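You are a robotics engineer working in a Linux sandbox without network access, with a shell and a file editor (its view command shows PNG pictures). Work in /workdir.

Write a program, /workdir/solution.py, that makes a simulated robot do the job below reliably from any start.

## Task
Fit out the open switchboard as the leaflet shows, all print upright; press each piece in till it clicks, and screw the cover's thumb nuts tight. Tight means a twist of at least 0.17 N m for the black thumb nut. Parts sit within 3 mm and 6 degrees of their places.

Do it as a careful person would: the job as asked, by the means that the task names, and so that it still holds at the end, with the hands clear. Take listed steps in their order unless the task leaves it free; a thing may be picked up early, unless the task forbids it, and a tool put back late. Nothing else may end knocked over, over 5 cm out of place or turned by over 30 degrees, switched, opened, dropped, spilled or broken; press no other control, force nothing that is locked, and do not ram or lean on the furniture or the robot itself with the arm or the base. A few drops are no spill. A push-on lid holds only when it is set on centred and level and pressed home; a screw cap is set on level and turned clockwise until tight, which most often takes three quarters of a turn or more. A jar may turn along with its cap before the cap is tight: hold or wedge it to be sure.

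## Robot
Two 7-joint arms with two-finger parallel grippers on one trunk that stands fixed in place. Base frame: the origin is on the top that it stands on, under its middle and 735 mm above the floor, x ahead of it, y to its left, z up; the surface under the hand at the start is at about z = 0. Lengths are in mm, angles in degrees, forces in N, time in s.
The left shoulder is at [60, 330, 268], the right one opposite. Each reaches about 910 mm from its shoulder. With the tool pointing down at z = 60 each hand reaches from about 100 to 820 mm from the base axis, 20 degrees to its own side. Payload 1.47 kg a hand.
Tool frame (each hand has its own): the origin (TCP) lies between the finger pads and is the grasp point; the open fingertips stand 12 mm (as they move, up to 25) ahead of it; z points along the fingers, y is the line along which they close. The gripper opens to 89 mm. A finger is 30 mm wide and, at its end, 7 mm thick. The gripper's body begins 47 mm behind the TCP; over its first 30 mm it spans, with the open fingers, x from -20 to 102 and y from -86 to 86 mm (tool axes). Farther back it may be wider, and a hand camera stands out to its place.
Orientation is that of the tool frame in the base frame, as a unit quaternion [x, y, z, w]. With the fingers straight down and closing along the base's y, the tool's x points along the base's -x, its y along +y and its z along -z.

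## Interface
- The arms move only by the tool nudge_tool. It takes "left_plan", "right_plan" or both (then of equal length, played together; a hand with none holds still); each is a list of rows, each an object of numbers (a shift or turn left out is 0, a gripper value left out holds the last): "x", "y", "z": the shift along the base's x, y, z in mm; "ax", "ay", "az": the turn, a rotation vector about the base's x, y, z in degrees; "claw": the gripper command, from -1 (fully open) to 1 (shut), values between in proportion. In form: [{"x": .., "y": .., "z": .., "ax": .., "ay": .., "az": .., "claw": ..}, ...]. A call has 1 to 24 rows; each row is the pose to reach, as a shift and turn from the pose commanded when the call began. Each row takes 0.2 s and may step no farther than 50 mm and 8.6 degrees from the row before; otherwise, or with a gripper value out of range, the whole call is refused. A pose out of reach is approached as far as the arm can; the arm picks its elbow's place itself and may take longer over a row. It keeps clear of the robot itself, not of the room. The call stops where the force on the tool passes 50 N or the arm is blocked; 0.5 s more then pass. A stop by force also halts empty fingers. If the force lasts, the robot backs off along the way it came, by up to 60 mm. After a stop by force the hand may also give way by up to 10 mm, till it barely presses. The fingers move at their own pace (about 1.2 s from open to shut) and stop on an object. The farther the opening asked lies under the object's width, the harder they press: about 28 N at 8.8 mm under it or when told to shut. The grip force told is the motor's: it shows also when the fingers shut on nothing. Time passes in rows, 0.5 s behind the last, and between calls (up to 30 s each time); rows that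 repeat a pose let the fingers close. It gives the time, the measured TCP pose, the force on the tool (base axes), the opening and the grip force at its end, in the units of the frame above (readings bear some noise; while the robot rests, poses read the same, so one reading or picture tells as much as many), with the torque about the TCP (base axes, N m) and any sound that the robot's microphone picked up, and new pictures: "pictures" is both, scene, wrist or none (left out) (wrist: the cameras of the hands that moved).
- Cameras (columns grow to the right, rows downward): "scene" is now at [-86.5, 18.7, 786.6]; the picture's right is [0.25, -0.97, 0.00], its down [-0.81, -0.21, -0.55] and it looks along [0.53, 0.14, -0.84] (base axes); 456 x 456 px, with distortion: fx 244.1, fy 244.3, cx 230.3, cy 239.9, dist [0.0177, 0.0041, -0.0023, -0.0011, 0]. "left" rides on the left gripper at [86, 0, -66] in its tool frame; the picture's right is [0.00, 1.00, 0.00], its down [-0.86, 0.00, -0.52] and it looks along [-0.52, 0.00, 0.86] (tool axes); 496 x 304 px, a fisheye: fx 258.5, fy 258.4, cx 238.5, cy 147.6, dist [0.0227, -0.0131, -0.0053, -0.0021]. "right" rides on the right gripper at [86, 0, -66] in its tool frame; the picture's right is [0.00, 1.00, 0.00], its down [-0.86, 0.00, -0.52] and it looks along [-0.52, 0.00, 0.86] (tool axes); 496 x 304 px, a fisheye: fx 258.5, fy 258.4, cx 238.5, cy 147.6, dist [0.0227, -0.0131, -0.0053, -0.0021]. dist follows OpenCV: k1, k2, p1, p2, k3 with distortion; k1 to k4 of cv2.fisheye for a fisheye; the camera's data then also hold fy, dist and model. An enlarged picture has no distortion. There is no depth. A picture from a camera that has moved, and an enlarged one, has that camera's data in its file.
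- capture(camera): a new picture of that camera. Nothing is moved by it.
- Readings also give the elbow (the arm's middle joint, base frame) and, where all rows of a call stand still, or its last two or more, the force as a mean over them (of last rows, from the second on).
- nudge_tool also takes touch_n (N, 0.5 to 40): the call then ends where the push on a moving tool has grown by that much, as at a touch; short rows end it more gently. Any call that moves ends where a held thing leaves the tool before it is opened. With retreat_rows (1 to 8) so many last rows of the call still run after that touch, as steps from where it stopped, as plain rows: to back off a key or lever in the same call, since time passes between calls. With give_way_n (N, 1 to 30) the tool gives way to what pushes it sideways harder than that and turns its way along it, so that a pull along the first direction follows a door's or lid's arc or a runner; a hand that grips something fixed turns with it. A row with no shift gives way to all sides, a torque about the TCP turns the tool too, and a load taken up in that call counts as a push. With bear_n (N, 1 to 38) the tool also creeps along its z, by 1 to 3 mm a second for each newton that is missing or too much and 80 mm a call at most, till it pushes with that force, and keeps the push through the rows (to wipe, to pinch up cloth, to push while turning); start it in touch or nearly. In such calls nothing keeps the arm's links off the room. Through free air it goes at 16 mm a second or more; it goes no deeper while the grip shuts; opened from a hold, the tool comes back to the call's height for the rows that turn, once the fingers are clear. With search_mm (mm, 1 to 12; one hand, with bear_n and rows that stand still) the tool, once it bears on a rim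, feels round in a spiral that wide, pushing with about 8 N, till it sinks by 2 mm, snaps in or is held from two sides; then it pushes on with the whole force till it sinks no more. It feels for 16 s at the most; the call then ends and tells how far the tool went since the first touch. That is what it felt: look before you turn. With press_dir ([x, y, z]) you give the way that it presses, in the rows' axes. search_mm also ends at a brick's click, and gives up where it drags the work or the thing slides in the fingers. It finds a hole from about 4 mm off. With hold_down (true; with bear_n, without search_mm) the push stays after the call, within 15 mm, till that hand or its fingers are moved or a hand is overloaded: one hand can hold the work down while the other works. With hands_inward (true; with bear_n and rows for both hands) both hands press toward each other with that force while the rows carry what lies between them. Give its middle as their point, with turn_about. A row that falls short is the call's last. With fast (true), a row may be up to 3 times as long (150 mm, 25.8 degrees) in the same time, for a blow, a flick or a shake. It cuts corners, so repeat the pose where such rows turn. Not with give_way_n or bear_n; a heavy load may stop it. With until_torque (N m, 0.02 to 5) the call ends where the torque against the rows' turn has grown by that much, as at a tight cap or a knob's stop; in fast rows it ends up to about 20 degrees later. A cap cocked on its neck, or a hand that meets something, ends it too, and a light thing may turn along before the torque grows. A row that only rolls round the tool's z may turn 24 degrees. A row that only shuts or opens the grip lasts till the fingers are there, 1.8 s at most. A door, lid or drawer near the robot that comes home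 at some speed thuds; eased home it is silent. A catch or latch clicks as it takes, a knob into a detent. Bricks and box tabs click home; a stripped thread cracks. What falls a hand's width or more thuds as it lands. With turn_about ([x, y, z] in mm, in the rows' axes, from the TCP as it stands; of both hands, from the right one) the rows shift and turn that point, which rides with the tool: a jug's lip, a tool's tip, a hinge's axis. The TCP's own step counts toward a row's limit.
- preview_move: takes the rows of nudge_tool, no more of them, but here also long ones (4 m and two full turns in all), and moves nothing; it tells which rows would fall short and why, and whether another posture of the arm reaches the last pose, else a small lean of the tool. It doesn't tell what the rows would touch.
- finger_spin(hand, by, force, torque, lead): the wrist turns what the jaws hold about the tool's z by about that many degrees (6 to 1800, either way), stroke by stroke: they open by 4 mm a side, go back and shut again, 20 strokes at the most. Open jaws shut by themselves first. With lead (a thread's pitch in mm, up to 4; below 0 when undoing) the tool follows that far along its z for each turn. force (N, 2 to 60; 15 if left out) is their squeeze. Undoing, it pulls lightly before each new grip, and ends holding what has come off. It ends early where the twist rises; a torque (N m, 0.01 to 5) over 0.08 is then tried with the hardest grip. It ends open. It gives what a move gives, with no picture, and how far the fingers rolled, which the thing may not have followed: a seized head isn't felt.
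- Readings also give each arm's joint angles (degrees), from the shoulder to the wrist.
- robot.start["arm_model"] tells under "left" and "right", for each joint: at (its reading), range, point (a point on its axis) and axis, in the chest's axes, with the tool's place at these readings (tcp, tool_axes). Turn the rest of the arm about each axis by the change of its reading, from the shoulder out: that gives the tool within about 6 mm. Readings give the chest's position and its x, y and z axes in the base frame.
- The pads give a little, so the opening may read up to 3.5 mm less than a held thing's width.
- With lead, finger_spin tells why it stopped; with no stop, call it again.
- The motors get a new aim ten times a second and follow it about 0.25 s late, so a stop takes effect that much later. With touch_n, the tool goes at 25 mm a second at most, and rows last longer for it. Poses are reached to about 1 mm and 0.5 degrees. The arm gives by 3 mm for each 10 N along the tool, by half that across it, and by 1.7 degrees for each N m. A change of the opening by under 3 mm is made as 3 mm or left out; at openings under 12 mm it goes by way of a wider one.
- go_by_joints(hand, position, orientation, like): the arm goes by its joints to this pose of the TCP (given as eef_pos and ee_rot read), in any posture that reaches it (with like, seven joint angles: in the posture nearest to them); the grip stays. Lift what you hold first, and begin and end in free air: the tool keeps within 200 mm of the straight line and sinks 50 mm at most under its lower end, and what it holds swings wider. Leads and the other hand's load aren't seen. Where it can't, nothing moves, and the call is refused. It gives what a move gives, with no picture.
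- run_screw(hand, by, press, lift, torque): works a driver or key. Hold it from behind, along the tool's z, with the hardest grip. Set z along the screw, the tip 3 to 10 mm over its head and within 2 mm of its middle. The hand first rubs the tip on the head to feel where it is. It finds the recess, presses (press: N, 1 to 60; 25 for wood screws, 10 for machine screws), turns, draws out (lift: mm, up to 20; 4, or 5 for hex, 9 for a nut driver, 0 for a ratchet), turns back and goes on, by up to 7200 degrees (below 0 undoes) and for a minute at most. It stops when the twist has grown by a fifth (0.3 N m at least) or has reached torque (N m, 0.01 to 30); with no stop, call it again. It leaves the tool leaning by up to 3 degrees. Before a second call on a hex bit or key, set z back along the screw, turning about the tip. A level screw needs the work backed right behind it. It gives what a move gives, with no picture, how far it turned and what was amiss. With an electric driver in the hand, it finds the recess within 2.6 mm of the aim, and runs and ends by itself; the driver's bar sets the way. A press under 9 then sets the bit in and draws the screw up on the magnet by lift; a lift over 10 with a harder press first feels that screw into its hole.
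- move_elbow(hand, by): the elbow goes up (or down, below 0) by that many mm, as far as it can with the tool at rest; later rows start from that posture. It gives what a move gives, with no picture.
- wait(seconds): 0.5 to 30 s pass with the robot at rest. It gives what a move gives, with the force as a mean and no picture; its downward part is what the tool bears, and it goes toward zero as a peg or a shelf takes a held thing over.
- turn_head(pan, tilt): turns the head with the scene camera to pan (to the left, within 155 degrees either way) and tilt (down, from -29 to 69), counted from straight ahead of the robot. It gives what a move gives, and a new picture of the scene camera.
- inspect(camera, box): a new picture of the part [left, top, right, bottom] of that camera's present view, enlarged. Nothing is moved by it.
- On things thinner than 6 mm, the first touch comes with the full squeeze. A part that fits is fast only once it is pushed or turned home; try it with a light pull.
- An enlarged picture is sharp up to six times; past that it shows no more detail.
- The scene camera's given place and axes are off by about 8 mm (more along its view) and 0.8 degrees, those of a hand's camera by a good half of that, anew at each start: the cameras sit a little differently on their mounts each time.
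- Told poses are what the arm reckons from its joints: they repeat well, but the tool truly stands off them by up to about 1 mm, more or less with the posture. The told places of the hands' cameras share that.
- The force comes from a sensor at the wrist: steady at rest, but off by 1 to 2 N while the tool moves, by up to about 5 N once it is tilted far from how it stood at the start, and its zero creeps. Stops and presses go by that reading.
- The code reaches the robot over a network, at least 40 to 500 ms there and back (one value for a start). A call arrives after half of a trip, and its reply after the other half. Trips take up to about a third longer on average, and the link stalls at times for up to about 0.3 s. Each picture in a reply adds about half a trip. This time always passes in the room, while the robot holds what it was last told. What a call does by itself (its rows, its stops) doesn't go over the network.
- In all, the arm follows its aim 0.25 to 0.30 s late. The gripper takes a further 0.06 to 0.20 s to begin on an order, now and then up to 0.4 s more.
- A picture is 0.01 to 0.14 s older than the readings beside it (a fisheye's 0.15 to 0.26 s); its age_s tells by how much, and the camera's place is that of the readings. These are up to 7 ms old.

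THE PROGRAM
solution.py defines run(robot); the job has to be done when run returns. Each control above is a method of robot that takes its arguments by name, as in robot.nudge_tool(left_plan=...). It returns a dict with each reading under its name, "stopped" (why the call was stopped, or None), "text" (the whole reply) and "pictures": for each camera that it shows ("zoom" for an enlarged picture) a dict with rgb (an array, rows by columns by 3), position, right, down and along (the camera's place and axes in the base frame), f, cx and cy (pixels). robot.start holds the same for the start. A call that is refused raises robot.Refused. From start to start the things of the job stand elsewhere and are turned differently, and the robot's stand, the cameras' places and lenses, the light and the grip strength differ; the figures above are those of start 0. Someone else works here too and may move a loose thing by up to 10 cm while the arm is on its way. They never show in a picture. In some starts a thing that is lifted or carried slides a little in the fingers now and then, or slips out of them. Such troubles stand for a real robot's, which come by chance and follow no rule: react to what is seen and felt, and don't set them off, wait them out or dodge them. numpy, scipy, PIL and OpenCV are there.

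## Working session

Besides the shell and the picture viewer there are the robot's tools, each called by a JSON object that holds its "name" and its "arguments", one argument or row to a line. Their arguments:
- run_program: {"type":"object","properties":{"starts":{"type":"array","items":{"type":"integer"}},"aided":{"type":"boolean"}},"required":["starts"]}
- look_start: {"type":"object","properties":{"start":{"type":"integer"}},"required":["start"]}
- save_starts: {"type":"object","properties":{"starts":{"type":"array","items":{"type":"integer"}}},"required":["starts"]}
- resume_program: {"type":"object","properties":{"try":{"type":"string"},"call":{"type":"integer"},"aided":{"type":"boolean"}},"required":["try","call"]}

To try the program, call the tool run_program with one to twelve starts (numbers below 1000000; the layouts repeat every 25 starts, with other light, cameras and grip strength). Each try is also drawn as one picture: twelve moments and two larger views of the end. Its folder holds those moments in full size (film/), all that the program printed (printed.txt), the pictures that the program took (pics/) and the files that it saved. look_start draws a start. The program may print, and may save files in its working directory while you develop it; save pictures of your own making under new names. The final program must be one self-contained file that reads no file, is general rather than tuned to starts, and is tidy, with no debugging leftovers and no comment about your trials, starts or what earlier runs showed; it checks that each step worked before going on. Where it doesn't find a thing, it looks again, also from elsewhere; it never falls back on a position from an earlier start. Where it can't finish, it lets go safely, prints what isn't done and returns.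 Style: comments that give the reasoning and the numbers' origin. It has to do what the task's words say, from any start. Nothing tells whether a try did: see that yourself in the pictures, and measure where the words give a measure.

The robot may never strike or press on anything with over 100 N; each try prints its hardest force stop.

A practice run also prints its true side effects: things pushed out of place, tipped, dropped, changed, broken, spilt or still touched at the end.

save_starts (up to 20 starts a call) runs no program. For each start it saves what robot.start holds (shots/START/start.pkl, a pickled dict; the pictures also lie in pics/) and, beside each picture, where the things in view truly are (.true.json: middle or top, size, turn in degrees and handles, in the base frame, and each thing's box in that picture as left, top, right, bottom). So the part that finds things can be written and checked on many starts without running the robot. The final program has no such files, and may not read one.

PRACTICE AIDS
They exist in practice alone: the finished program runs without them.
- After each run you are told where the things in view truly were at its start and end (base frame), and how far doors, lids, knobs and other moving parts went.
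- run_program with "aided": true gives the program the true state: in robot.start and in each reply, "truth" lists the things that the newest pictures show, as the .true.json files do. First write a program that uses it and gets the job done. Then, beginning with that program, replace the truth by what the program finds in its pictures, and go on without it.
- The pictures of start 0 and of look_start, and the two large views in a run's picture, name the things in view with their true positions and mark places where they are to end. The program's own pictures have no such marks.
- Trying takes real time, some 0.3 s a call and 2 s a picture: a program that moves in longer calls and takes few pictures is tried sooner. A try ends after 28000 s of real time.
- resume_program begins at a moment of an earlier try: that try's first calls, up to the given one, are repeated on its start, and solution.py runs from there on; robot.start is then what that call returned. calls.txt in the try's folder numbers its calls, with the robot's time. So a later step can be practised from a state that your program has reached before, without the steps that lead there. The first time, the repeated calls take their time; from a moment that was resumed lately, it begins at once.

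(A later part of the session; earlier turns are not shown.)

```bash
cd /workdir && cat src/8_planner.py src/6_holds.py
```

```text
# ---------------------------------------------------------------------------------------------
# Choosing how to get a piece into the left hand.
# ---------------------------------------------------------------------------------------------
Grasp = collections.namedtuple("Grasp", "score arm piece hold opening")
Drag = collections.namedtuple("Drag", "arm piece tool shift")


def hover(tool):
    """The pose, back along the tool's z, where the fingertips are above everything."""
    return backed(tool, max((CARRYING + 10 - put(tool, Z * 24)[2]) / max(-tool[2, 2], .5), 70))


def raised(solid, pose):
    """The shift that lifts a thing to where it is carried."""
    return frame(Z * max(CARRYING - lowest(solid, pose), 25 * (lowest(solid, pose) < CARRYING - 10)))


def best_of(grasps):
    return max(filter(None, grasps), key=lambda grasp: grasp.score, default=None)


class Planner:
    def __init__(self, bench):
        self.bench, self.rig = bench, bench.rig
        self.failed = []  # tool poses that didn't work out

    def failures(self, tool):
        return sum(norm((tool - other)[:3, 3]) < 12 and norm(turn_between(tool, other)) < 15 for other in self.failed)

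    def rate(self, arm, piece, hold, points):
        """The grasp with this hold, or None if the arm can't reach it or the hand has no room."""
        tool = approach(piece, hold)
        if lowest(gripper(round(hold.width)), tool) < .5 or clearance(tool, hold.width, points) < 1 \
                or not arm.reaches(tool, hover(tool), raised(*piece.body) @ tool):
            return None
        # A wide opening forgives more; a narrow one fits between neighbours.
        play = [(gap / 2 - abs(hold.roll) / 15, hold.width + gap) for gap in (7, min(14, WIDEST - hold.width))]
        room, opening = max((min(clearance(tool, opening, points), side), opening) for side, opening in play)
        if room < 1 or self.failures(tool) > 2:
            return None
        # An unknown patch may be only the floor beyond the bench; that is trusted less after a miss.
        risk = (clearance(tool, opening, self.bench.strange) < 3) * (1 + len(self.failed)) + self.failures(tool)
        return Grasp(hold.merit + min(room, 5) / 5 - risk, arm, piece, hold, opening)

    def best(self, arm, piece, holds, but, suits=lambda hold: True):
        """The best grasp among the holds that suit what is to follow, or None."""
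        best, points = None, self.bench.points(piece.centre, piece, *but)
        for hold in holds:
            if best and best.score > hold.merit + .8:
                break  # the holds come best first, and room adds 1 at the most
            grasp = self.rate(arm, piece, hold, points)
            if grasp and (not best or grasp.score > best.score) and suits(hold):
                best = grasp
        return best

    def seats(self, kind, hold):
        """Whether the left arm can bring this hold to the next seat for that kind."""
        seat = self.bench.seat(kind)
        tool = seat @ inv(hold.turn) @ hold.pose
        return self.rig.left.reaches(tool, raised(SHAPES[kind], seat) @ tool)

    def route(self, kind, pose):
        """The piece's poses on its way from this one to above its seat.  A cover that has to turn
        stops half way, and to the front, so that its corners swing clear of the leaflet."""
        first, last = (raised(SHAPES[kind], end) @ end for end in (pose, self.bench.seat(kind)))
        turn = turn_between(first, last)
        if kind != "cover" or norm(turn) < 30:
            return [last]
        return [frame((last - first)[:3, 3] / 2 - 50 * last[:3, 1]) @ turned(first, first[:3, 3], turn / 2), last]

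    def brings(self, piece, hold):
        """Whether the left arm can seat the piece without turning a cover the long way round."""
        if piece.kind == "cover":
            postures = [self.rig.left.posture(pose @ hold.pose) for pose in [piece.pose] + self.route("cover", piece.pose)]
            if any(angles is None for angles in postures) or abs(np.diff(postures, axis=0)).max() > 150:
                return False
        return self.seats(piece.kind, hold)

    def handover(self, piece, give, least_room):
        """The left hand's hold and the piece's pose for taking it from the right one, or None."""
        left, right = self.rig.arms
        takes = [(hands_apart(give, take), take) for take in fitting_holds(piece.kind)
                 if take.pose[:3, 2] @ give.pose[:3, 2] < .5 and self.seats(piece.kind, take)]
        for room, take in sorted(takes, key=lambda option: -min(option[0], 6) / 6 - option[1].merit):
            for pose in meetings(piece.solid, give, take) if room > least_room else ():
                if not self.failures(pose @ take.pose) and all(
                        arm.reaches(pose @ hold.pose, backed(pose @ hold.pose, 90))
                        for arm, hold in ((left, take), (right, give))):
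                    return take, pose
        return None

    def to_fit(self, piece, *but):
        """A grasp by the left hand to fit the piece with, else one by the right to hand it over."""
        left, right = self.rig.arms
        upright = [hold for hold in fitting_holds(piece.kind) if (piece.pose @ hold.pose)[2, 2] < -.7]
        if upright:
            return self.best(left, piece, upright, but, lambda hold: self.brings(piece, hold))
        return self.best(right, piece, carrying_holds(piece.kind, upmost(piece.pose)), but,
                         lambda hold: self.handover(piece, hold, 4))

    def to_carry(self, piece, *but):
        holds = carrying_holds(piece.kind, upmost(piece.pose)) if piece.kind != "cover" else []
        return best_of(self.best(arm, piece, holds, but) for arm in self.rig.arms)

    def to_drag(self, piece):
        """Shut fingertips on a piece's top can drag it to where it can be taken.  Its long way
        comes first, as it may tip over the other way."""
        bench, solid = self.bench, piece.solid
        things, points = bench.things(piece.centre, piece), bench.points(piece.centre, piece)
        skin = put(piece.pose, solid.faces[0])
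        top = skin[skin[:, 2] > skin[:, 2].max() - 1].mean(0) + Z * fingertip(2)
        ways = [unit(piece.pose[:3, axis] * [side, side, 0]) for axis in np.argsort(solid.low - solid.high)
                for side in (1, -1) if abs(piece.pose[2, axis]) < .7]
        for way in ways:
            ends = []
            for length in range(8, 60, 4):
                there = Piece(piece.kind, frame(way * length) @ piece.pose)
                if any(other.distance(put(inv(pose), skin + way * length + 2 * Z)).min() < 0 for other, pose in things) \
                        or not bench.top[bench.slices.cells(there.centre)]:
                    break
                if grasp := self.to_fit(there, piece) or self.to_carry(there, piece):
                    ends.append((grasp.score, length))
            if not ends:
                continue
            shift, bearing = way * max(ends)[1], np.degrees(np.arctan2(way[1], way[0]))
            for aside, yaw, arm in itertools.product((0, -5, 5), range(0, 360, 90), self.rig.arms):
                tool = pointing_down(top + aside * np.cross(way, Z), bearing + yaw)
                if min(clearance(pose, 2, points) for pose in (tool, frame(shift) @ tool)) > 1.5 \
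                        and arm.reaches(hover(tool), tool, frame(shift) @ tool):
                    return Drag(arm, piece, tool, shift)
        return None

    def next_move(self, pieces):
        """The way to one of these pieces: a grasp to fit it with, else one to move it to a better
        place, else one to clear a neighbour away, else a drag."""
        grasp = best_of(map(self.to_fit, pieces))
        if not grasp or grasp.score < .3 or grasp.hold.roll:  # rolled pads may squirt the piece out
            grasp = best_of([grasp, *map(self.to_carry, pieces)])
        if grasp:
            return grasp
        near = sorted(((gap(*piece.body, *other.body), piece, other) for piece in pieces for other in self.bench.loose
                       if other is not piece and gap(*piece.body, *other.body) < 50), key=lambda pair: pair[0])
        movable = [(piece, grasp) for _, piece, other in near if (grasp := self.to_carry(other))]
        for piece, grasp in movable:
            if self.to_fit(piece, grasp.piece) or self.to_carry(piece, grasp.piece):
                return grasp
        for move in itertools.chain(map(self.to_drag, pieces), (grasp for _, grasp in movable)):
            if move:
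                return move
        self.rig.doubts.append(pieces[0].centre)
        raise Trouble(f"there is no room to take the {pieces[0].kind}")

    def free_place(self, arm):
        """A pose on the open top where the arm can set its piece down, if possible one from
        where the piece can go on to its seat."""
        bench, slices, piece, hold = self.bench, self.bench.slices, arm.piece, arm.hold
        if piece.kind == "cover":
            return piece.pose  # no other place is as sure to be large enough
        room = cv2.distanceTransform(np.uint8(bench.top & (slices.tops(bench.known) == 0)), cv2.DIST_L2, 5) * slices.CELL
        rows, columns = 6 * np.array(np.nonzero(room[::6, ::6] > 28))
        spots = np.c_[slices.corner + slices.CELL * np.c_[columns, rows], np.zeros(len(rows))]
        # Both arms reach the ground straight ahead of the robot best.  Where the piece came
        # from it was in the way, or in a bad place.
        merit = np.minimum(room[rows, columns], 70) - norm(spots - (370, 80, 0), axis=1) / 5
        for place in [piece.centre] + [tool[:3, 3] for tool in self.failed]:
            merit -= np.maximum(100 - norm((spots - place)[:, :2], axis=1), 0)
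        rest, fallbacks = steadiest(piece, hold), []
        for rank in range(min(len(spots), 60)):
            if rank > 20 and fallbacks:
                break
            spot = spots[merit.argmax()]
            merit -= np.maximum(150 - 4 * norm(spots - spot, axis=1), 0)  # the next try is elsewhere
            points = bench.points(spot)
            for yaw in range(0, 360, 45):
                there = Piece(piece.kind, frame(spot, Z * yaw) @ rest)
                if room[slices.cells(put(there.pose, piece.solid.skin))].min() > 15 \
                        and (down := self.rate(arm, there, hold, points)):
                    again = down.score > hold.merit + .5 and self.to_fit(there)
                    if again and again.score > .6:
                        return there.pose
                    fallbacks.append(down._replace(score=down.score - rank / 50))
        if not fallbacks:
            raise Trouble(f"there is no place to set the {piece.kind} down")
        return best_of(fallbacks).piece.pose


def steadiest(piece, hold):
    """The resting pose that is low and leaves the hand upright; never one on a lever.  Where the
    fingertips would touch first, it is raised by that much."""
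    ups = [*AXES, -X, -Y] + [-Z] * (not has_lever(piece.kind))
    rest = min((standing(piece.solid, up) for up in ups),
               key=lambda rest: (rest @ hold.pose)[2, 2] + put(rest, piece.solid.centre)[2] / 100)
    return frame(Z * max(1 - lowest(gripper(round(hold.width)), rest @ hold.pose), 0)) @ rest
# ---------------------------------------------------------------------------------------------
# Ways to hold a piece.
# ---------------------------------------------------------------------------------------------
# pose is the tool's in the piece's frame; turn is the symmetry that makes it a fitting hold;
# roll is by how much the hand leans towards one finger as it comes in.
Hold = collections.namedtuple("Hold", "pose width merit turn roll", defaults=[None, 0])

# The holds to fit a piece with, all from above and closing along y, the best first: width,
# place of the pads' middle and height of the fingertips.  The tips stay 4 mm above whatever
# is beside the piece in its seat, as a handover's grip may be 2 mm too deep.  The 30 mm pads are
# wider than a slot, so on narrow pieces they stand out on the side where the rail is still empty.
FITTING = {
    "bar": [(11, x, 0, 10) for x in (0, -10, 10)],
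    "plate": [(10, 0, 0, 10)] + [(4, x, 0, 27.5) for x in (0, -10, 10)],
    "switch": [(44.8, 1, 0, 45.5)],
    "base": [(45, 1, 0, 45.5)],
    "cartridge": [(38.8, 8, 0, 38)],
    "breaker": [(44.8, 8.5, 0, 45.5)],
    "cover": [(8, -62, -60, 4), (8, 62, 60, 4)],
    "nut": [(25, 0, 0, 8), (25, 0, 0, 10.5)],
    "blank": [(44.8, 8.5, 0, 11.5)],
}


def symmetries(kind):
    """The turns that leave a piece as it was."""
    if kind == "nut":
        return [frame(turn=Z * yaw) for yaw in range(0, 180, 15)]
    if has_lever(kind) or kind == "cover":
        return [np.eye(4)]
    axes = [0 * Z, Z] + [X, Y] * (kind == "entry plate")
    return [turned(np.eye(4), SHAPES[kind].centre, axis * 180) for axis in axes]


@functools.cache
def fitting_holds(kind):
    """The fitting holds for each way round that the piece is as good."""
    return [Hold(turn @ pointing_down((x, y, tip + fingertip(width)), yaw), width, .8 if rank else 1, turn)
            for rank, (width, x, y, tip) in enumerate(FITTING[kind.split()[-1]])
            for turn in symmetries(kind) for yaw in (0, 180)]


def approach(piece, hold):
    """The tool's pose for taking this hold.  After a roll the pads turn the piece as they close."""
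    return piece.pose @ turned(hold.pose, put(hold.pose, Z * (fingertip(hold.width) - 4)), hold.pose[:3, 0] * hold.roll)


def upmost(pose):
    """The piece's own axis that points most nearly up."""
    axis = abs(pose[2, :3]).argmax()
    return tuple(AXES[axis] * np.sign(pose[2, axis]))


@functools.cache
def carrying_holds(kind, up):
    """Holds on a piece that rests with this axis up, the best first: the pads on two opposite
    faces, near the middle, and never on a lever.  Leaning ones add reach, and rolled ones get
    at a piece beside a wall."""
    solid, up = SHAPES[kind], np.array(up)
    local, normals, paint, area = solid.faces
    floor, height = (solid.skin @ up).min(), np.ptp(solid.skin @ up)
    tips = sorted({max(2., round(height - depth)) for depth in (7, 14, 28, 50)})
    yaws = range(0, 360, 45 if kind == "nut" else 90)
    holds = []
    for yaw, lean, offset, tip in itertools.product(yaws, (0, -22, 22, -42, 42), range(-24, 25, 8), tips):
        closing = put(frame(turn=up * yaw), np.roll(up, 1))
        side = np.cross(closing, -up)
        corner = 15 * abs(np.sin(np.radians(lean)))  # a leaning pad's corner is lower than its middle
        at = solid.centre + offset * side + (floor + tip + corner - solid.centre @ up) * up
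        pose = from_axes(at, side, closing, -up) @ frame(turn=Y * lean)
        x, y, z = put(inv(pose), local).T
        between = (abs(x) < 15) & (z < 0) & (z > -39)
        if not between.any():
            continue
        low, high = y[between].min(), y[between].max()
        pads = [between & (abs(y - end) < .6) & (abs(normals @ closing) > .9) for end in (low, high)]
        grip = min(area[pad].sum() for pad in pads)
        on_lever = ~np.isin(paint[pads[0] | pads[1]], (WHITE, METAL)) & has_lever(kind)
        if grip < 45 or high - low > WIDEST - 8 or on_lever.mean() > .3:
            continue
        first, second = (np.average(local[pad], 0, area[pad]) for pad in pads)
        width = round(high - low, 1)
        pose = backed(pose @ frame(Y * (low + high) / 2), fingertip(width))
        if norm(np.cross(second - first, closing)) < 4 and clearance(pose, width + 3, solid.skin) > 1:
            askew = abs(((first + second) / 2 - solid.centre) @ side)
            merit = min(grip / 300, 1) - askew / 25 - abs(offset) / 100 - abs(lean) / 60
            rolls = (0, -5, 5, -12, 12, -24, 24) if width < 50 and tip == tips[-1] and not lean else (0,)
            holds += [Hold(pose, width, merit - abs(roll) / 40, roll=roll) for roll in rolls]
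    if kind == "nut" and up[2] < 1:  # it leaves room for a second hand only if held by 4 mm of its collar
        tip, sides = (4 * Z, (X, Y, -X, -Y)) if up[2] else (-11 * Z - 6 * up, (Z, -Z))
        holds += [Hold(backed(from_axes(tip, side, np.cross(side, up), -up), fingertip(15)), 15, 0) for side in sides]
    return sorted(holds, key=lambda hold: -hold.merit)


def clearance(tool, opening, points):
    """How near the hand comes to the points on its way in along z; 20 at the most."""
    hand, points = gripper(round(min(opening, WIDEST)), 100), put(inv(tool), points)
    points = points[((points > hand.low - 20) & (points < hand.high + 20)).all(1)]
    return hand.distance(points).min(initial=20)


def hands_apart(give, take):
    """The room between two hands on one piece, as the one comes and the other goes."""
    return min(clearance(moving.pose, moving.width + 12, put(still.pose, gripper(round(still.width)).skin))
               for moving, still in ((give, take), (take, give)))


def meetings(solid, give, take):
    """Poses of the piece for a handover between the arms: the hands lean alike from either
    side, well in from the bench's edge and just above anything on it."""
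    across, down = unit(take.pose[:3, 2] - give.pose[:3, 2]), take.pose[:3, 2] + give.pose[:3, 2]
    parts = [(solid, np.eye(4))] + [(gripper(round(hold.width)), hold.pose) for hold in (give, take)]
    for down in [unit(down)] if norm(down) > .1 else [take.pose[:3, 0], -take.pose[:3, 0]]:
        level = inv(from_axes(take.pose[:3, 3], np.cross(across, down), -across, -down))
        height = CARRYING - min(lowest(part, level @ pose) for part, pose in parts)
        for (x, y), yaw in itertools.product(((360, 110), (400, 70), (450, 100)), (0, -20, 20)):
            yield frame((x, y, height), Z * yaw) @ level
```

```bash
cd /workdir && cat src/7_bench.py dbg.py; cat sh.sh
```

```text
# ---------------------------------------------------------------------------------------------
# What is where on the bench.
# ---------------------------------------------------------------------------------------------
def on_rail(slot, z=5.5):
    """The rail has 14 slots of 18 mm, numbered from the left as in the leaflet."""
    return 18 * (slot - 7.5), 0, z


# The leaflet's steps 2 to 9: each piece and its seat in the box's frame.
STEPS = [("blue bar", (-85, 64.4, 25.3)), ("green bar", (85, 64.4, 25.3)),
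         ("entry plate", (0, 91, 17.5)),
         ("main switch", on_rail(1.5)), ("leakage switch", on_rail(3.5)), ("surge base", on_rail(5.5)),
         ("cartridge", (-44.75, 0, 27.5)), ("cartridge", (-27.25, 0, 27.5)),
         *((f"{colour} breaker", on_rail(slot))
           for slot, colour in enumerate(("green", "green", "blue", "yellow", "blue", "yellow"), 7)),
         ("cover", (0, 0, BOX_TOP)),
         *(("nut", (*stud, BOX_TOP + 3)) for stud in STUDS),
         ("blank", on_rail(13, BOX_TOP - 5)), ("blank", on_rail(14, BOX_TOP - 5))]

# Views that cover the bench at least twice over, from differing sides: eye, target and yaw, in
# a frame along the bench, which runs at 45 degrees past the left shoulder.
ALONG_BENCH = frame(turn=Z * 45)
SURVEY = {
    "left": [((830, -50, 420), (930, -110), -45), ((800, -250, 420), (920, -260), -90),
             ((830, -80, 440), (640, -100), -110), ((760, -230, 450), (760, -230), -190),
             ((640, 30, 440), (620, -120), -200), ((620, -100, 450), (620, -100), 135),
             ((560, -260, 450), (560, -230), 135), ((370, -270, 450), (350, -220), 135),
             ((400, -110, 450), (380, -30), 135)],
    "right": [((180, -290, 440), (200, -220), 0), ((190, -130, 440), (230, -10), 0),
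              ((370, -160, 400), (620, -100), 30), ((450, -250, 430), (620, -100), -30)],
}
SURE = .2  # the lead that settles a piece's kind and way round; half as much does from near


@functools.cache
def board(*steps):
    """The box with these pieces in their seats."""
    return Solid(BOX.blocks + [(block[0], *(block[1:7] + np.repeat(at, 2)), *block[7:])
                               for kind, at in steps for block in SHAPES[kind].blocks], step=4)


class Bench:
    def __init__(self, rig):
        self.rig, self.box, self.fitted, self.loose, self.rack = rig, None, [], [], []
        self.slices = self.top = self.strange = None
        self.searched = []  # the places looked round since the last survey or pick

    @property
    def fixtures(self):
        return [(board(*self.fitted), self.box)] + self.rack

    @property
    def known(self):
        return self.fixtures + [piece.body for piece in self.loose]

    def things(self, near, *but):
        """The known (solid, pose) things that may be in the way of a hand at this point."""
        things = self.fixtures + [piece.body for piece in self.loose if piece not in but]
        return [(solid, pose) for solid, pose in things
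                if norm((put(pose, solid.centre) - near)[:2]) < solid.radius + 170]

    def points(self, near, *but):
        return np.vstack([np.zeros((0, 3))] + [put(pose, solid.skin) for solid, pose in self.things(near, *but)])

    def seat(self, kind):
        """The pose of the next empty seat for this kind."""
        return self.box @ frame(next(step[1] for step in STEPS if step[0] == kind and step not in self.fitted))

    def in_the_way(self, kind):
        """The loose pieces that lie where the next piece of this kind, or the hand on it, comes down."""
        seat, solid = self.seat(kind), SHAPES[kind]
        for piece in self.loose:
            points = put(inv(seat) @ piece.pose, piece.solid.skin)
            if ((points > solid.low) & (points < solid.high))[:, :2].all(1).any() or any(
                    clearance(inv(hold.turn) @ hold.pose, hold.width + 9, points) < 2 for hold in fitting_holds(kind)):
                yield piece

    def shortfall(self):
        """For each kind, how many more are needed than are known."""
        counts = collections.Counter(step[0] for step in STEPS if step not in self.fitted)
        counts.subtract(piece.kind for piece in self.loose + [arm.piece for arm in self.rig.arms if arm.piece])
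        return counts

    def missing(self):
        return list(self.shortfall().elements())

    def sort_out(self):
        """Hidden levers can leave one too many of a kind: the least sure is the missing lookalike."""
        for kind in self.missing():
            spare = [piece for piece in self.loose if self.shortfall()[piece.kind] < 0 and piece.kind in lookalikes(kind)]
            if spare:
                piece = min(spare, key=lambda piece: piece.lead)
                piece.become(Piece(kind, piece.pose))

    def survey(self, count):
        """Looks over the whole bench; each time after the first from places 30 mm to one side."""
        views, aside = [], put(frame(turn=Z * 120 * count), X * 30 * (count > 0))
        for arm in self.rig.arms:
            own = []
            for eye, target, yaw in SURVEY[arm.side]:
                poses = [viewpoint(put(ALONG_BENCH, eye) + shift, put(ALONG_BENCH, (*target, 0)), yaw)
                         for shift in (aside, 0)]
                arm.travel(poses[not arm.reaches(poses[0])])
                own.append(arm.look())
            if arm.camera.white is None:
                arm.camera.balance(own)
            views += own
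        if self.box is None:
            self.find_box(views)
        self.check(views)
        self.rig.doubts, self.searched = [], []
        self.search(Slices(views, BENCH_MIDDLE, BENCH_RADIUS))
        self.map_out(views)

    def find_box(self, views):
        """Nearer views of the box are added till both cameras are calibrated on it."""
        box = calibrate(views)
        if box is None:
            raise Trouble("the switchboard isn't in sight")
        views = list(views)
        for arm in reversed(self.rig.arms):
            poses = itertools.islice(self.viewpoints(arm, box[:3, 3], 330, 20), 3)
            views += self.look_from([(arm, pose) for pose in poses], box[:3, 3], 130)
        self.box = calibrate(views)
        if self.box is None or not all(arm.camera.calibrated for arm in self.rig.arms):
            self.box = None
            raise Trouble("the views of the switchboard don't agree")

    def viewpoints(self, arm, target, distance, lean, bearings=(180, 300, 60, 240, 0, 120)):
        """Poses in reach that look down at the target from these sides, leaning more if need be."""
        for lean, bearing in itertools.product((lean, lean + 20), bearings):
            eye = put(frame(target, Z * bearing) @ frame(turn=Y * lean), Z * distance)
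            for yaw in (180, 120, 240):
                pose = viewpoint(eye, target, bearing + yaw)
                if arm.reaches(pose, room=40) and (self.strange is None or clearance(pose, WIDEST, self.strange) > 5):
                    yield pose
                    break

    def look_from(self, poses, target, half):
        views = []
        for arm, pose in poses:
            with contextlib.suppress(Refusal):  # the other views will do
                arm.travel(pose)
                views.append(arm.look(target, half))
        return views

    def look_around(self, place):
        """Brings the map up to date round a place where something fell or was moved."""
        target, poses = np.r_[place[:2], 20], []
        for bearing in range(np.random.default_rng(int(self.rig.last["time_s"])).integers(72), 360, 72):
            sides = bearing, bearing + 24, bearing - 24
            poses += itertools.islice(((arm, pose) for arm in self.rig.arms
                                       for pose in self.viewpoints(arm, target, 380, 20, sides)), 1)
        views = self.look_from(sorted(poses, key=lambda pair: pair[0].side), target, 115)
        self.searched.append(place)
        self.rig.doubts = [doubt for doubt in self.rig.doubts if norm((doubt - place)[:2]) > 60]
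        count = len(self.rig.doubts)
        if views:
            self.check(views)
            self.search(Slices(views, target, 260), place)
        self.rig.doubts = [doubt for k, doubt in enumerate(self.rig.doubts)
                           if self.missing() and (k < count or norm((doubt - place)[:2]) > 60)]

    def check(self, views, target=None):
        """Fits the loose pieces to new views.  One that isn't there any more has to be sought."""
        for piece in list(self.loose):
            others, spots = self.things(piece.centre, piece), put(piece.pose, piece.solid.skin[::11])
            if piece is not target and max((view.sees(spots, others).mean() for view in views), default=0) < .75:
                continue  # too little of it is in sight
            pose, edges = settle(views, *piece.body, others)
            colours = colour_share(views, piece.solid, pose, others)
            if edges > .5 and colours > .65:
                piece.pose = pose
            elif piece is target or edges < .35 or colours < .5:
                self.loose.remove(piece)
                self.rig.doubts.append(piece.centre)

    def search(self, slices, place=None):
        """Adds the missing pieces that the views of this place, or of the whole bench, show.  The
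        cover comes first: it is large, and its parts look like other white pieces.  Among the
        many poses of a fallen piece one will fit by chance, so such a match counts only where
        all the views are aimed; elsewhere it is a place to look at next."""
        grades, hunches = (.65, .55, .45) if place is None else (.65, .55), []
        for first in (True, False):
            self.loose += find(slices, [kind for kind in self.missing() if (kind == "cover") == first], self.known, grades)
            for kind in [kind for kind in self.missing() if (kind == "cover") == first]:
                matches = find_fallen(slices, kind, self.known)[:3]
                for edges, piece in matches:
                    if place is not None and edges > max(.55, matches[0][0] - .1) \
                            and norm((piece.centre - place)[:2]) < piece.solid.radius + 70:
                        self.loose.append(piece)
                        break
                    if edges > grades[-1] and all(norm((piece.centre - other)[:2]) > 50 for other in self.searched):
                        hunches.append((edges, tuple(piece.centre)))
        self.rig.doubts += [np.array(hunch) for _, hunch in sorted(hunches)]
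        self.rack = self.rack or find_rack(slices, self.known)

    def map_out(self, views):
        """Whatever is large and neither bare top nor known may be a leaflet, which leans back by
        half its height.  So such parts get points that rise at that slope from their border."""
        self.slices = slices = Slices(views, BENCH_MIDDLE, BENCH_RADIUS)
        tops = slices.tops(self.known)
        self.top = slices.bare | slices.grown(tops > 0, 20)
        large = slices.grown(~slices.grown(self.top, 40), 40)
        large |= slices.grown(large, 18) & ~slices.bare & ~slices.grown(tops > 0, 8)  # with its corners
        depth = cv2.distanceTransform(np.uint8(large), cv2.DIST_L2, 5)[::3, ::3] * slices.CELL
        rows, columns = np.nonzero((depth > 0) & (depth < 130))
        self.strange = np.c_[slices.corner + 3 * slices.CELL * np.c_[columns, rows], 20 + 2 * depth[rows, columns]]

    def make_sure(self, piece):
        """Windows and screws show only from the piece's own ends, so it is looked at from there."""
        ends = [piece.pose[:2, axis] * side for axis in (2, 1) for side in (1, -1) if abs(piece.pose[2, axis]) < .7]
        views, piece.examined = [], True
        for x, y in ends:
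            if views and piece.lead > SURE / 2:
                break
            bearing = np.degrees(np.arctan2(y, x))
            poses = ((arm, pose) for arm in reversed(self.rig.arms)
                     for pose in self.viewpoints(arm, piece.centre, 380, 35, (bearing, bearing - 35, bearing + 35)))
            views += self.look_from(itertools.islice(poses, 1), piece.centre, 50)
            seen, edges = identify(views, piece.kind, piece.pose, self.things(piece.centre, piece))
            if edges > .45:
                piece.become(seen, examined=True)


# ================= development hooks (not part of the final program) =================
import pickle, time, os, sys, traceback
np.set_printoptions(precision=1, suppress=True, linewidth=220)
class Dev:
    n = 0; views = 0; t0 = time.time(); quiet = troubles = 0; box = None
def say(*a):
    with open('log.txt', 'a') as f: _print(f'[{Dev.n}]', *a, file=f)
class Tap:
    def __init__(s, robot): s.r = robot; s.start = robot.start; s.Refused = robot.Refused
    def __getattr__(s, name):
        if name.startswith('_'): raise AttributeError(name)
        def call(**k):
            try: r = getattr(s.r, name)(**k)
            except s.r.Refused as e: say(name, 'REFUSED', e); raise
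            Dev.n += 1
            if name == 'inspect': return r
            h = k.get('hand') or ('left' if 'left_plan' in k else 'right')
            opt = {a: b for a, b in k.items() if a not in ('left_plan', 'right_plan', 'hand', 'position', 'orientation', 'like')}
            rows = k.get(h + '_plan')
            if rows and 'claw' in rows[0]: opt['open'] = round((1 - rows[0]['claw']) * 44.5, 1)
            extra = {a: b for a, b in r.items() if not a.startswith(('left', 'right', 'chest', 'head', 'time_s', 'text', 'pictures', 'stopped', 'truth'))}
            p = np.array(r[h + '_eef_pos'])
            say(f"  t{r['time_s']:.0f}", name[:6], h[0], opt or '', p, '' if Dev.box is None else put(inv(Dev.box), p), 'F', r[h + '_ft_force'], 'o', r[h + '_opening'], 'g', r[h + '_grasp_force'], (r['stopped'] or '').replace('the force on the tool changed by as much as was asked; the commanded pose now lies on the row\'s line, as far along as the tool got', 'TOUCH'), extra or '')
            return r
        return call
    def __reduce__(s): return (type(None), ())
_look = Arm.look
def look(self, *a, **k):
    v = _look(self, *a, **k); v.name = f'{Dev.n:04d}'
    pickle.dump(dict(jpg=cv2.imencode('.png', v.rgb)[1], told=v.told, f=v.f, centre=v.centre, side=self.side, error=self.camera.error, white=self.camera.white,
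                     hands=[(float(a.reading('opening')), a.pose) for a in self.rig.arms]), open(f'v{v.name}.pkl', 'wb'))
    return v
Arm.look = look
_glide = Arm.glide
def glide(self, *goals, **k):
    r = _glide(self, *goals, **k)
    if k.get('touch_n'): say('      miss', self.pose[:3, 3] - goals[-1][:3, 3], turn_between(goals[-1], self.pose))
    return r
Arm.glide = glide
_fit = fit
def fit(views, solid, pose, *a, **k):
    out, share = _fit(views, solid, pose, *a, **k)
    caller = sys._getframe(1).f_code.co_name
    if caller not in ('calibrate', 'settle', 'identify', '<listcomp>', '<genexpr>', 'sight', 'find_fallen'):
        name = next((n for n, s in SHAPES.items() if s is solid), 'box'); d = inv(pose) @ out
        say('   fit', caller, name, f'{share:.2f}', 'shift', put(d, solid.centre) - solid.centre, 'turn', turn_between(np.eye(4), d))
        pickle.dump((name, out), open(f'f{views[-1].name}_{name[:3]}.pkl', 'wb'))
    return out, share
_settle = settle
def settle(views, solid, pose, others):
    out, share = _settle(views, solid, pose, others)
    if sys._getframe(1).f_code.co_name == 'check' and (share < .6 or norm(out - pose) > 3):
        name = next(n for n, s in SHAPES.items() if s is solid)
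        say('   check', name, f'{share:.2f} col {colour_share(views, solid, out, others):.2f}', put(out, solid.centre) - put(pose, solid.centre), turn_between(pose, out))
    return out, share
def _wrap(cls, name, before=None, after=None):
    f = getattr(cls, name)
    def g(self, *a, **k):
        if before: before(self, *a, **k)
        t = time.process_time(); r = f(self, *a, **k)
        if after: after(self, r, time.process_time() - t, *a, **k)
        return r
    setattr(cls, name, g)
def _pieces(b, r, t, *a, **k):
    Dev.box = b.box
    say(f'search {t:.0f}s missing', b.missing(), '; '.join(f'{p.kind} {p.centre.round()} {np.array(upmost(p.pose)).astype(int)} {p.lead:.2f}' for p in b.loose))
_wrap(Bench, 'search', after=_pieces)
_wrap(Bench, 'find_box', after=lambda b, r, t, *a: say('box', b.box[:3, 3], turn_between(np.eye(4), b.box), [(x.camera.error[:3, 3], turn_between(np.eye(4), x.camera.error) * 10) for x in b.rig.arms]))
_wrap(Bench, 'map_out', after=lambda b, r, t, *a: say(f'rack', [p[:3, 3] for _, p in b.rack]))
_wrap(Bench, 'make_sure', after=lambda b, r, t, p: say('sure', p.kind, f'{p.lead:.2f}'))
_wrap(Job, 'pick', before=lambda j, g: say('PICK', g.piece.kind, g.arm.side, g.piece.centre, f'score {g.score:.2f} merit {g.hold.merit:.2f} w', g.hold.width, 'o', g.opening, 'z', (g.piece.pose @ g.hold.pose)[:3, 2] * 10))
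_wrap(Job, 'hand_over', before=lambda j, *a: say('HANDOVER'))
_wrap(Job, 'put_down', before=lambda j, a: say('PUTDOWN'))
_wrap(Bench, 'look_around', before=lambda b, p: say('LOOKAROUND', p))
_wrap(Bench, 'survey', before=lambda b, n: say('SURVEY'))
_wrap(Job, 'drag', before=lambda j, a, p, t, s: say('DRAG', p.kind, p.centre, s))
_ff = find_fallen
def find_fallen(slices, kind, known):
    t = time.process_time(); r = _ff(slices, kind, known); say('FALLEN', kind, [(f'{e:.2f}', p.centre, p.pose[2, :3] * 10) for e, p in r[:3]], f'{time.process_time() - t:.0f}s'); return r
_wrap(Job, 'insert', before=lambda j, *a, **k: say('INSERT', j.rig.left.piece.kind, f'real {time.time() - Dev.t0:.0f} cpu {time.process_time():.0f}'))
_wrap(Job, 'advance', before=lambda j, s: keep(j))
def _sighted(j, r, t, arm, view, *a):
    d = inv(arm.taken) @ arm.hold.pose; S, pose = arm.load
    say('   sight', arm.piece.kind, f'{_fit([view], S, pose, loose=[.01] * 6, reaches=(1.5,))[1]:.2f} col {colour_share([view], S, pose, []):.2f} tool on piece', put(d, Z * 20) - Z * 20, turn_between(np.eye(4), d))
    pickle.dump((arm.piece.kind, pose), open(f'f{view.name}_hand.pkl', 'wb'))
_wrap(Job, 'sight', after=_sighted)
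def keep(job):
    b = job.bench; P = lambda p: p and (p.kind, p.pose, p.lead, p.examined)
    if b.top is None: return
    st = job.rig.robot.start
    if not os.path.exists('start.pkl'): pickle.dump({k: v for k, v in st.items() if k in ('arm_model', 'chest position', 'chest axes', 'pictures')}, open('start.pkl', 'wb'))
    state = dict(n=Dev.n, box=b.box, fitted=b.fitted, loose=[P(p) for p in b.loose], doubts=job.rig.doubts, failed=job.planner.failed,
                 cams=[vars(a.camera) for a in job.rig.arms], held=[(P(a.piece), a.hold and tuple(a.hold), a.taken, a.reaching) for a in job.rig.arms], top=np.packbits(b.top), strange=b.strange.astype(np.float16), rack=[p for _, p in b.rack],
                 last={k: v for k, v in job.rig.last.items() if k not in ('pictures', 'arm_model')})
    pickle.dump(state, open(f's{Dev.n:04d}.pkl', 'wb'))
def restore(robot, path, offline=False):
    state = pickle.load(open(path, 'rb')); last = state['last'] if offline else robot.start
    robot.start = pickle.load(open(os.path.dirname(path) + '/start.pkl', 'rb')); job = Job(robot); job.rig.last = last; b = job.bench
    def P(t):
        if t: p = Piece(*t[:3]); p.examined = t[3]; return p
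    Dev.n = state['n']; Dev.box = b.box = state['box']; b.fitted = state['fitted']; b.loose = [P(t) for t in state['loose']]; job.rig.doubts = state['doubts']
    for a, c, (p, h, t, r) in zip(job.rig.arms, state['cams'], state['held']):
        vars(a.camera).update(c); a.piece = P(p); a.hold = h and Hold(*h); a.taken = t; a.reaching = r
    b.slices = Slices([], BENCH_MIDDLE, BENCH_RADIUS); n = b.slices.count
    b.top = np.unpackbits(state['top'])[:n * n].reshape(n, n) > 0; b.strange = state['strange'].astype(float); b.rack = [(RACK, p) for p in state.get('rack', [])]
    return job
_print = print
def print(*a, **k):
    if a and str(a[0]).startswith('At the'): say('TROUBLE', *a); Dev.troubles += 1
    else: _print(*a, **k)
#!/bin/bash
# short log: sh.sh RUNDIR from to
f=$1/log.txt; [ -f $f ] || f=$1/printed.txt
sed -e 's/{"left joints allow[^]]*\]}\?//; s/{"right joints allow[^]]*\]}\?//; s/stopped in row [0-9]* ([a-z]* hand)://; s/; the commanded pose is now the measured one//; s/the left tool went since the first touch/went/; s/nudge_ //; s/{.stops so far[^}]*}//; s/{.touch_n.: \([0-9]*\)}/T\1/; s/it sank and bears again, or is held from two sides/SANK/;s/the twist at the wrist rose to the torque asked for/TW/' $f | awk -v a=${2:-0} -v b=${3:-99999} '{ if (match($0,/^\[[0-9]+\]/)) n=substr($0,2,RLENGTH-2)+0; if (n>=a && n<=b) print }' | sed -e 's/  */ /g' | cut -c1-${4:-200}
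```

```bash
cd /workdir && cat x6.py; echo ----; tail -40 solution.py; echo; ls runs | tail -20; for d in runs/038*; do echo $d; cat $d/printed.txt | tail -12; ./sh.sh $d 0 99999 260 | tail -14; done
```

```text
# dev harness: after each nut, grips it again and notes the twist while turning on in small steps
def _twist(job, r, t, tool):
    arm = job.rig.left
    m0 = arm.stand(3)['left_moment'][2]
    arm.stand(opening=0); start = arm.pose; out = []
    for k in range(14):
        rep = job.rig.call('nudge_tool', left_plan=[{'az': -1.0}] * 3)
        out.append(f"{-turn_between(start, arm.pose)[2]:.1f}:{rep['left_moment'][2] - m0:.3f}")
        if abs(rep['left_moment'][2] - m0) > .33: break
    say('TWIST', ' '.join(out)); _print('twist', ' '.join(out))
    arm.stand(opening=36)
_wrap(Job, 'screw', after=_twist)
----
import numpy as np
def yaw(robot):
    for cam in ('scene','left','right'):
        t=[t['yaw'] for t in robot.capture(camera=cam).get('truth',[]) if 'nut' in t['name'] and t['centre'][2]>50]
        if t: return t[0]
def run(robot):
    home=np.array(robot.start['left_eef_pos'])
    def back(r):
        d=home-np.array(r['left_eef_pos']); robot.nudge_tool(left_plan=[dict(x=d[0],y=d[1],z=d[2],claw=1-72/89)]*3)
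    def look():
        robot.nudge_tool(left_plan=[{'z':40},{'z':70}]); y=yaw(robot); back(robot.nudge_tool(left_plan=[{'z':-30},{'z':-65}])); return y
    for k in range(6):
        r=robot.finger_spin(hand='left',by=1080,force=20,torque=.26,lead=.25); back(r); a=look()
        q=robot.finger_spin(hand='left',by=45,force=20,torque=.38,lead=.25); back(q); b=look()
        print(r['fingers rolled'],(r['stopped'] or '')[:9],a,'| then',q['fingers rolled'],q['strokes'],(q['stopped'] or '')[:9],q.get('heard'),b)
        r=robot.finger_spin(hand='left',by=-(70+11*k),force=28,lead=-.25); back(r)

029_start22
029_start24
030_start16
030_start17
030_start19
030_start24
031_start57
031_start60
031_start66
031_start74
032_start85
032_start90
032_start94
032_start99
033_start21
034_start21
035_start21
036_start21
037_start21
038_start21
runs/038_start21
298.0 the twist 93.0 | then 45.0 2  None 89.0
54.0 the twist 105.0 | then 1.0 2 the twist None 92.0
85.0 the twist 89.0 | then 45.0 2  None 88.0
81.0 the twist 95.0 | then 1.0 2 the twist None 90.0
83.0 the twist 97.0 | then 1.0 2 the twist None 90.0
100.0 the twist 99.0 | then 1.0 2 the twist None 92.0
298.0 the twist 93.0 | then 45.0 2 None 89.0
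54.0 the twist 105.0 | then 1.0 2 the twist None 92.0
85.0 the twist 89.0 | then 45.0 2 None 88.0
81.0 the twist 95.0 | then 1.0 2 the twist None 90.0
83.0 the twist 97.0 | then 1.0 2 the twist None 90.0
100.0 the twist 99.0 | then 1.0 2 the twist None 92.0
```

```bash
cd /workdir && ./sh.sh runs/032_start90 0 99999 330 | grep -A22 "INSERT nut" | head -60; cat runs/038_start21/calls.txt | tail -32 | cut -c1-220
```

```text
[470] INSERT nut real 1847 cpu 57
[471] t1015 go_by_ l [373.4 297. 132.5] [-146.6 45.7 132.5] F [0.1, 0.1, -0.4] o 24.3 g 27.8 
[472] sight nut 0.79 col 0.90 tool on piece [-0.2 0.2 -0.6] [0. 0.2 0. ]
[472] fit aim box 0.57 shift [-0.5 -1. 0.2] turn [-0. -0.1 0. ]
[473] t1018 l T8 [374.2 296.5 115.9] [-146.4 44.7 115.9] F [-0.2, -0.1, -0.2] o 24.3 g 28.1 
[473] miss [0.1 0. 0.7] [-0.2 -0.2 0.2]
[474] sight nut 0.82 col 0.90 tool on piece [-0.6 -0.3 -0.7] [-0. 0.5 -0. ]
[474] fit aim box 0.62 shift [-0.1 0.4 -0.1] turn [ 0. -0.1 0. ]
[475] t1020 l T5 [374.3 296.3 96.5] [-146.4 44.5 96.5] F [0.2, -0.1, 0.4] o 24.3 g 28.3 TOUCH 
[475] miss [-0.1 -0.2 9.4] [-0.2 0. -0.3]
[476] t1022 l {'bear_n': 3, 'give_way_n': 2} [374.3 296.3 96.5] [-146.4 44.5 96.5] F [-1.1, 0.0, 2.8] o 24.3 g 27.9 
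[477] t1083 finger l {'by': 1080, 'force': 20, 'torque': 0.26, 'lead': 0.25} [374.9 296.1 94.2] [-146.2 44. 94.2] F [0.4, -0.1, -0.4] o 37.2 g 0.1 {'fingers rolled': 930.0, 'strokes': 6}
[478] t1084 l T8 [374.5 297.4 92.9] [-145.5 45.2 92.9] F [0.1, 0.0, -0.5] o 37.2 g 0.0 
[478] miss [0.1 0.9 0.4] [-0. 0.1 0. ]
[479] t1148 finger l {'by': 1080, 'force': 20, 'torque': 0.26, 'lead': 0.25} [374.6 296.4 89.9] [-146.2 44.4 89.9] F [0.1, -0.2, -0.1] o 36.3 g 0.1 {'fingers rolled': 940.0, 'strokes': 6}
[480] t1149 l T8 [374.3 296.3 93.1] [-146.4 44.5 93.1] F [0.0, 0.0, -0.4] o 36.3 g 0.1 
[480] miss [-0.1 -0.2 0.6] [0. 0. 0.]
[481] t1185 finger l {'by': 1080, 'force': 20, 'torque': 0.26, 'lead': 0.25} [374.9 295.9 92. ] [-146.3 43.8 92. ] F [-0.1, 0.1, -0.1] o 35.7 g 0.0 TW {'fingers rolled': 297.0, 'strokes': 4}
[482] t1186 l [374.9 295.9 92. ] [-146.3 43.8 92. ] F [-0.2, 0.2, -0.3] o 35.7 g 0.1 
[483] t1187 l {'open': 0.0} [374.9 295.9 92. ] [-146.3 43.8 92. ] F [-0.3, -0.1, -0.2] o 23.1 g 27.2 
[484] t1189 l [374.8 296. 92. ] [-146.3 44. 92. ] F [-0.4, 0.4, -0.2] o 23.1 g 27.8 
[485] t1190 l [374.8 296. 92. ] [-146.3 44. 92. ] F [0.5, -0.1, -0.4] o 23.1 g 28.0 
[486] t1192 l [374.8 296. 92. ] [-146.3 44. 92. ] F [-0.2, 0.5, -0.1] o 23.1 g 27.6 
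--
[503] INSERT nut real 2104 cpu 59
[504] t1223 go_by_ l [579.5 504.4 132.8] [145.8 46.2 132.8] F [-0.2, 0.2, -0.6] o 23.1 g 28.1 
[505] sight nut 0.83 col 0.88 tool on piece [-0.9 0.3 -0.5] [ 0.1 -0.1 -0. ]
[505] fit aim box 0.64 shift [-0.7 -0.2 0.4] turn [0. 0. 0.1]
[506] t1226 l T8 [580.6 503.7 116.8] [146.1 44.9 116.8] F [0.1, 0.3, -0.6] o 23.1 g 28.1 
[506] miss [ 0.9 -0.6 1.3] [0.1 0.1 0. ]
[507] sight nut 0.81 col 0.89 tool on piece [-0.8 -0.2 -0.7] [-0.1 -0.4 0. ]
[507] fit aim box 0.65 shift [ 0.1 -0.1 0.3] turn [0. 0. 0.1]
[508] t1229 l T5 [579.7 503.8 99. ] [145.5 45.6 99. ] F [0.2, -0.9, -0.1] o 23.1 g 28.4 TOUCH 
[508] miss [-0.1 -0.2 11.1] [-0.1 -0.4 -0.1]
[509] t1237 l {'bear_n': 5, 'search_mm': 3} [579.9 502.7 96.4] [144.9 44.7 96.4] F [0.4, -0.5, 0.4] o 23.1 g 28.3 SANK {'went': [0.1, -1.4, -2.7]}
[510] t1238 l {'bear_n': 3, 'give_way_n': 2} [579.9 502.7 96.4] [144.9 44.7 96.4] F [-0.7, -0.4, 2.4] o 23.1 g 27.9 
[511] t1300 finger l {'by': 1080, 'force': 20, 'torque': 0.26, 'lead': 0.25} [580.7 503.4 94.7] [146. 44.6 94.7] F [0.1, 0.4, -0.3] o 35.1 g 0.1 {'fingers rolled': 910.0, 'strokes': 6}
[512] t1300 l T8 [580.5 504.5 92.5] [146.6 45.5 92.5] F [0.2, 0.0, -0.2] o 35.1 g 0.2 
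[512] miss [0.7 0.5 0. ] [0. 0. 0.]
[513] t1363 finger l {'by': 1080, 'force': 20, 'torque': 0.26, 'lead': 0.25} [581.2 504.2 90.6] [146.9 44.8 90.6] F [0.3, 0.3, -0.2] o 35.1 g 0.0 {'fingers rolled': 900.0, 'strokes': 6}
[514] t1364 l T8 [580.4 503.6 93. ] [145.9 45. 93. ] F [0.3, 0.5, -0.3] o 35.1 g 0.0 
[514] miss [ 0.6 -0.4 0.5] [0. 0. 0.]
[515] t1400 finger l {'by': 1080, 'force': 20, 'torque': 0.26, 'lead': 0.25} [580.4 503.5 91.8] [145.8 44.9 91.8] F [-0.2, 0.7, -0.4] o 35.7 g 0.0 TW {'fingers rolled': 353.0, 'strokes': 4}
[516] t1402 l [580.3 503.5 91.8] [145.7 45. 91.8] F [-0.2, 0.9, -0.4] o 35.7 g 0.0 
[517] t1404 l {'open': 0.0} [580.3 503.4 91.8] [145.7 44.9 91.8] F [-1.6, 0.4, 0.6] o 23.1 g 27.9 
[518] t1405 l [580.3 503.4 91.8] [145.7 44.9 91.8] F [0.9, 0.9, -0.3] o 23.1 g 27.9 
[519] t1406 l [580.4 503.4 91.8] [145.7 44.8 91.8] F [-0.3, 0.5, -0.2] o 23.1 g 28.5 
473 1181.0 s nudge_tool
474 1182.2 s nudge_tool
475 1200.3 s finger_spin
476 1201.6 s nudge_tool
477 1216.3 s finger_spin
478 1217.5 s nudge_tool
479 1218.5 s nudge_tool
480 1218.7 s capture
481 1219.8 s nudge_tool
482 1221.0 s nudge_tool
483 1233.3 s finger_spin
484 1234.5 s nudge_tool
485 1235.6 s nudge_tool
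486 1235.7 s capture
487 1236.8 s nudge_tool
488 1238.0 s nudge_tool
489 1256.1 s finger_spin
490 1257.4 s nudge_tool
491 1273.4 s finger_spin
492 1274.7 s nudge_tool
493 1275.8 s nudge_tool
494 1276.0 s capture
495 1277.0 s nudge_tool
496 1278.3 s nudge_tool
497 1290.2 s finger_spin
498 1291.4 s nudge_tool
499 1292.5 s nudge_tool
500 1292.6 s capture
501 1293.7 s nudge_tool
502 1294.9 s nudge_tool
503 1313.0 s finger_spin
504 1314.3 s nudge_tool
```

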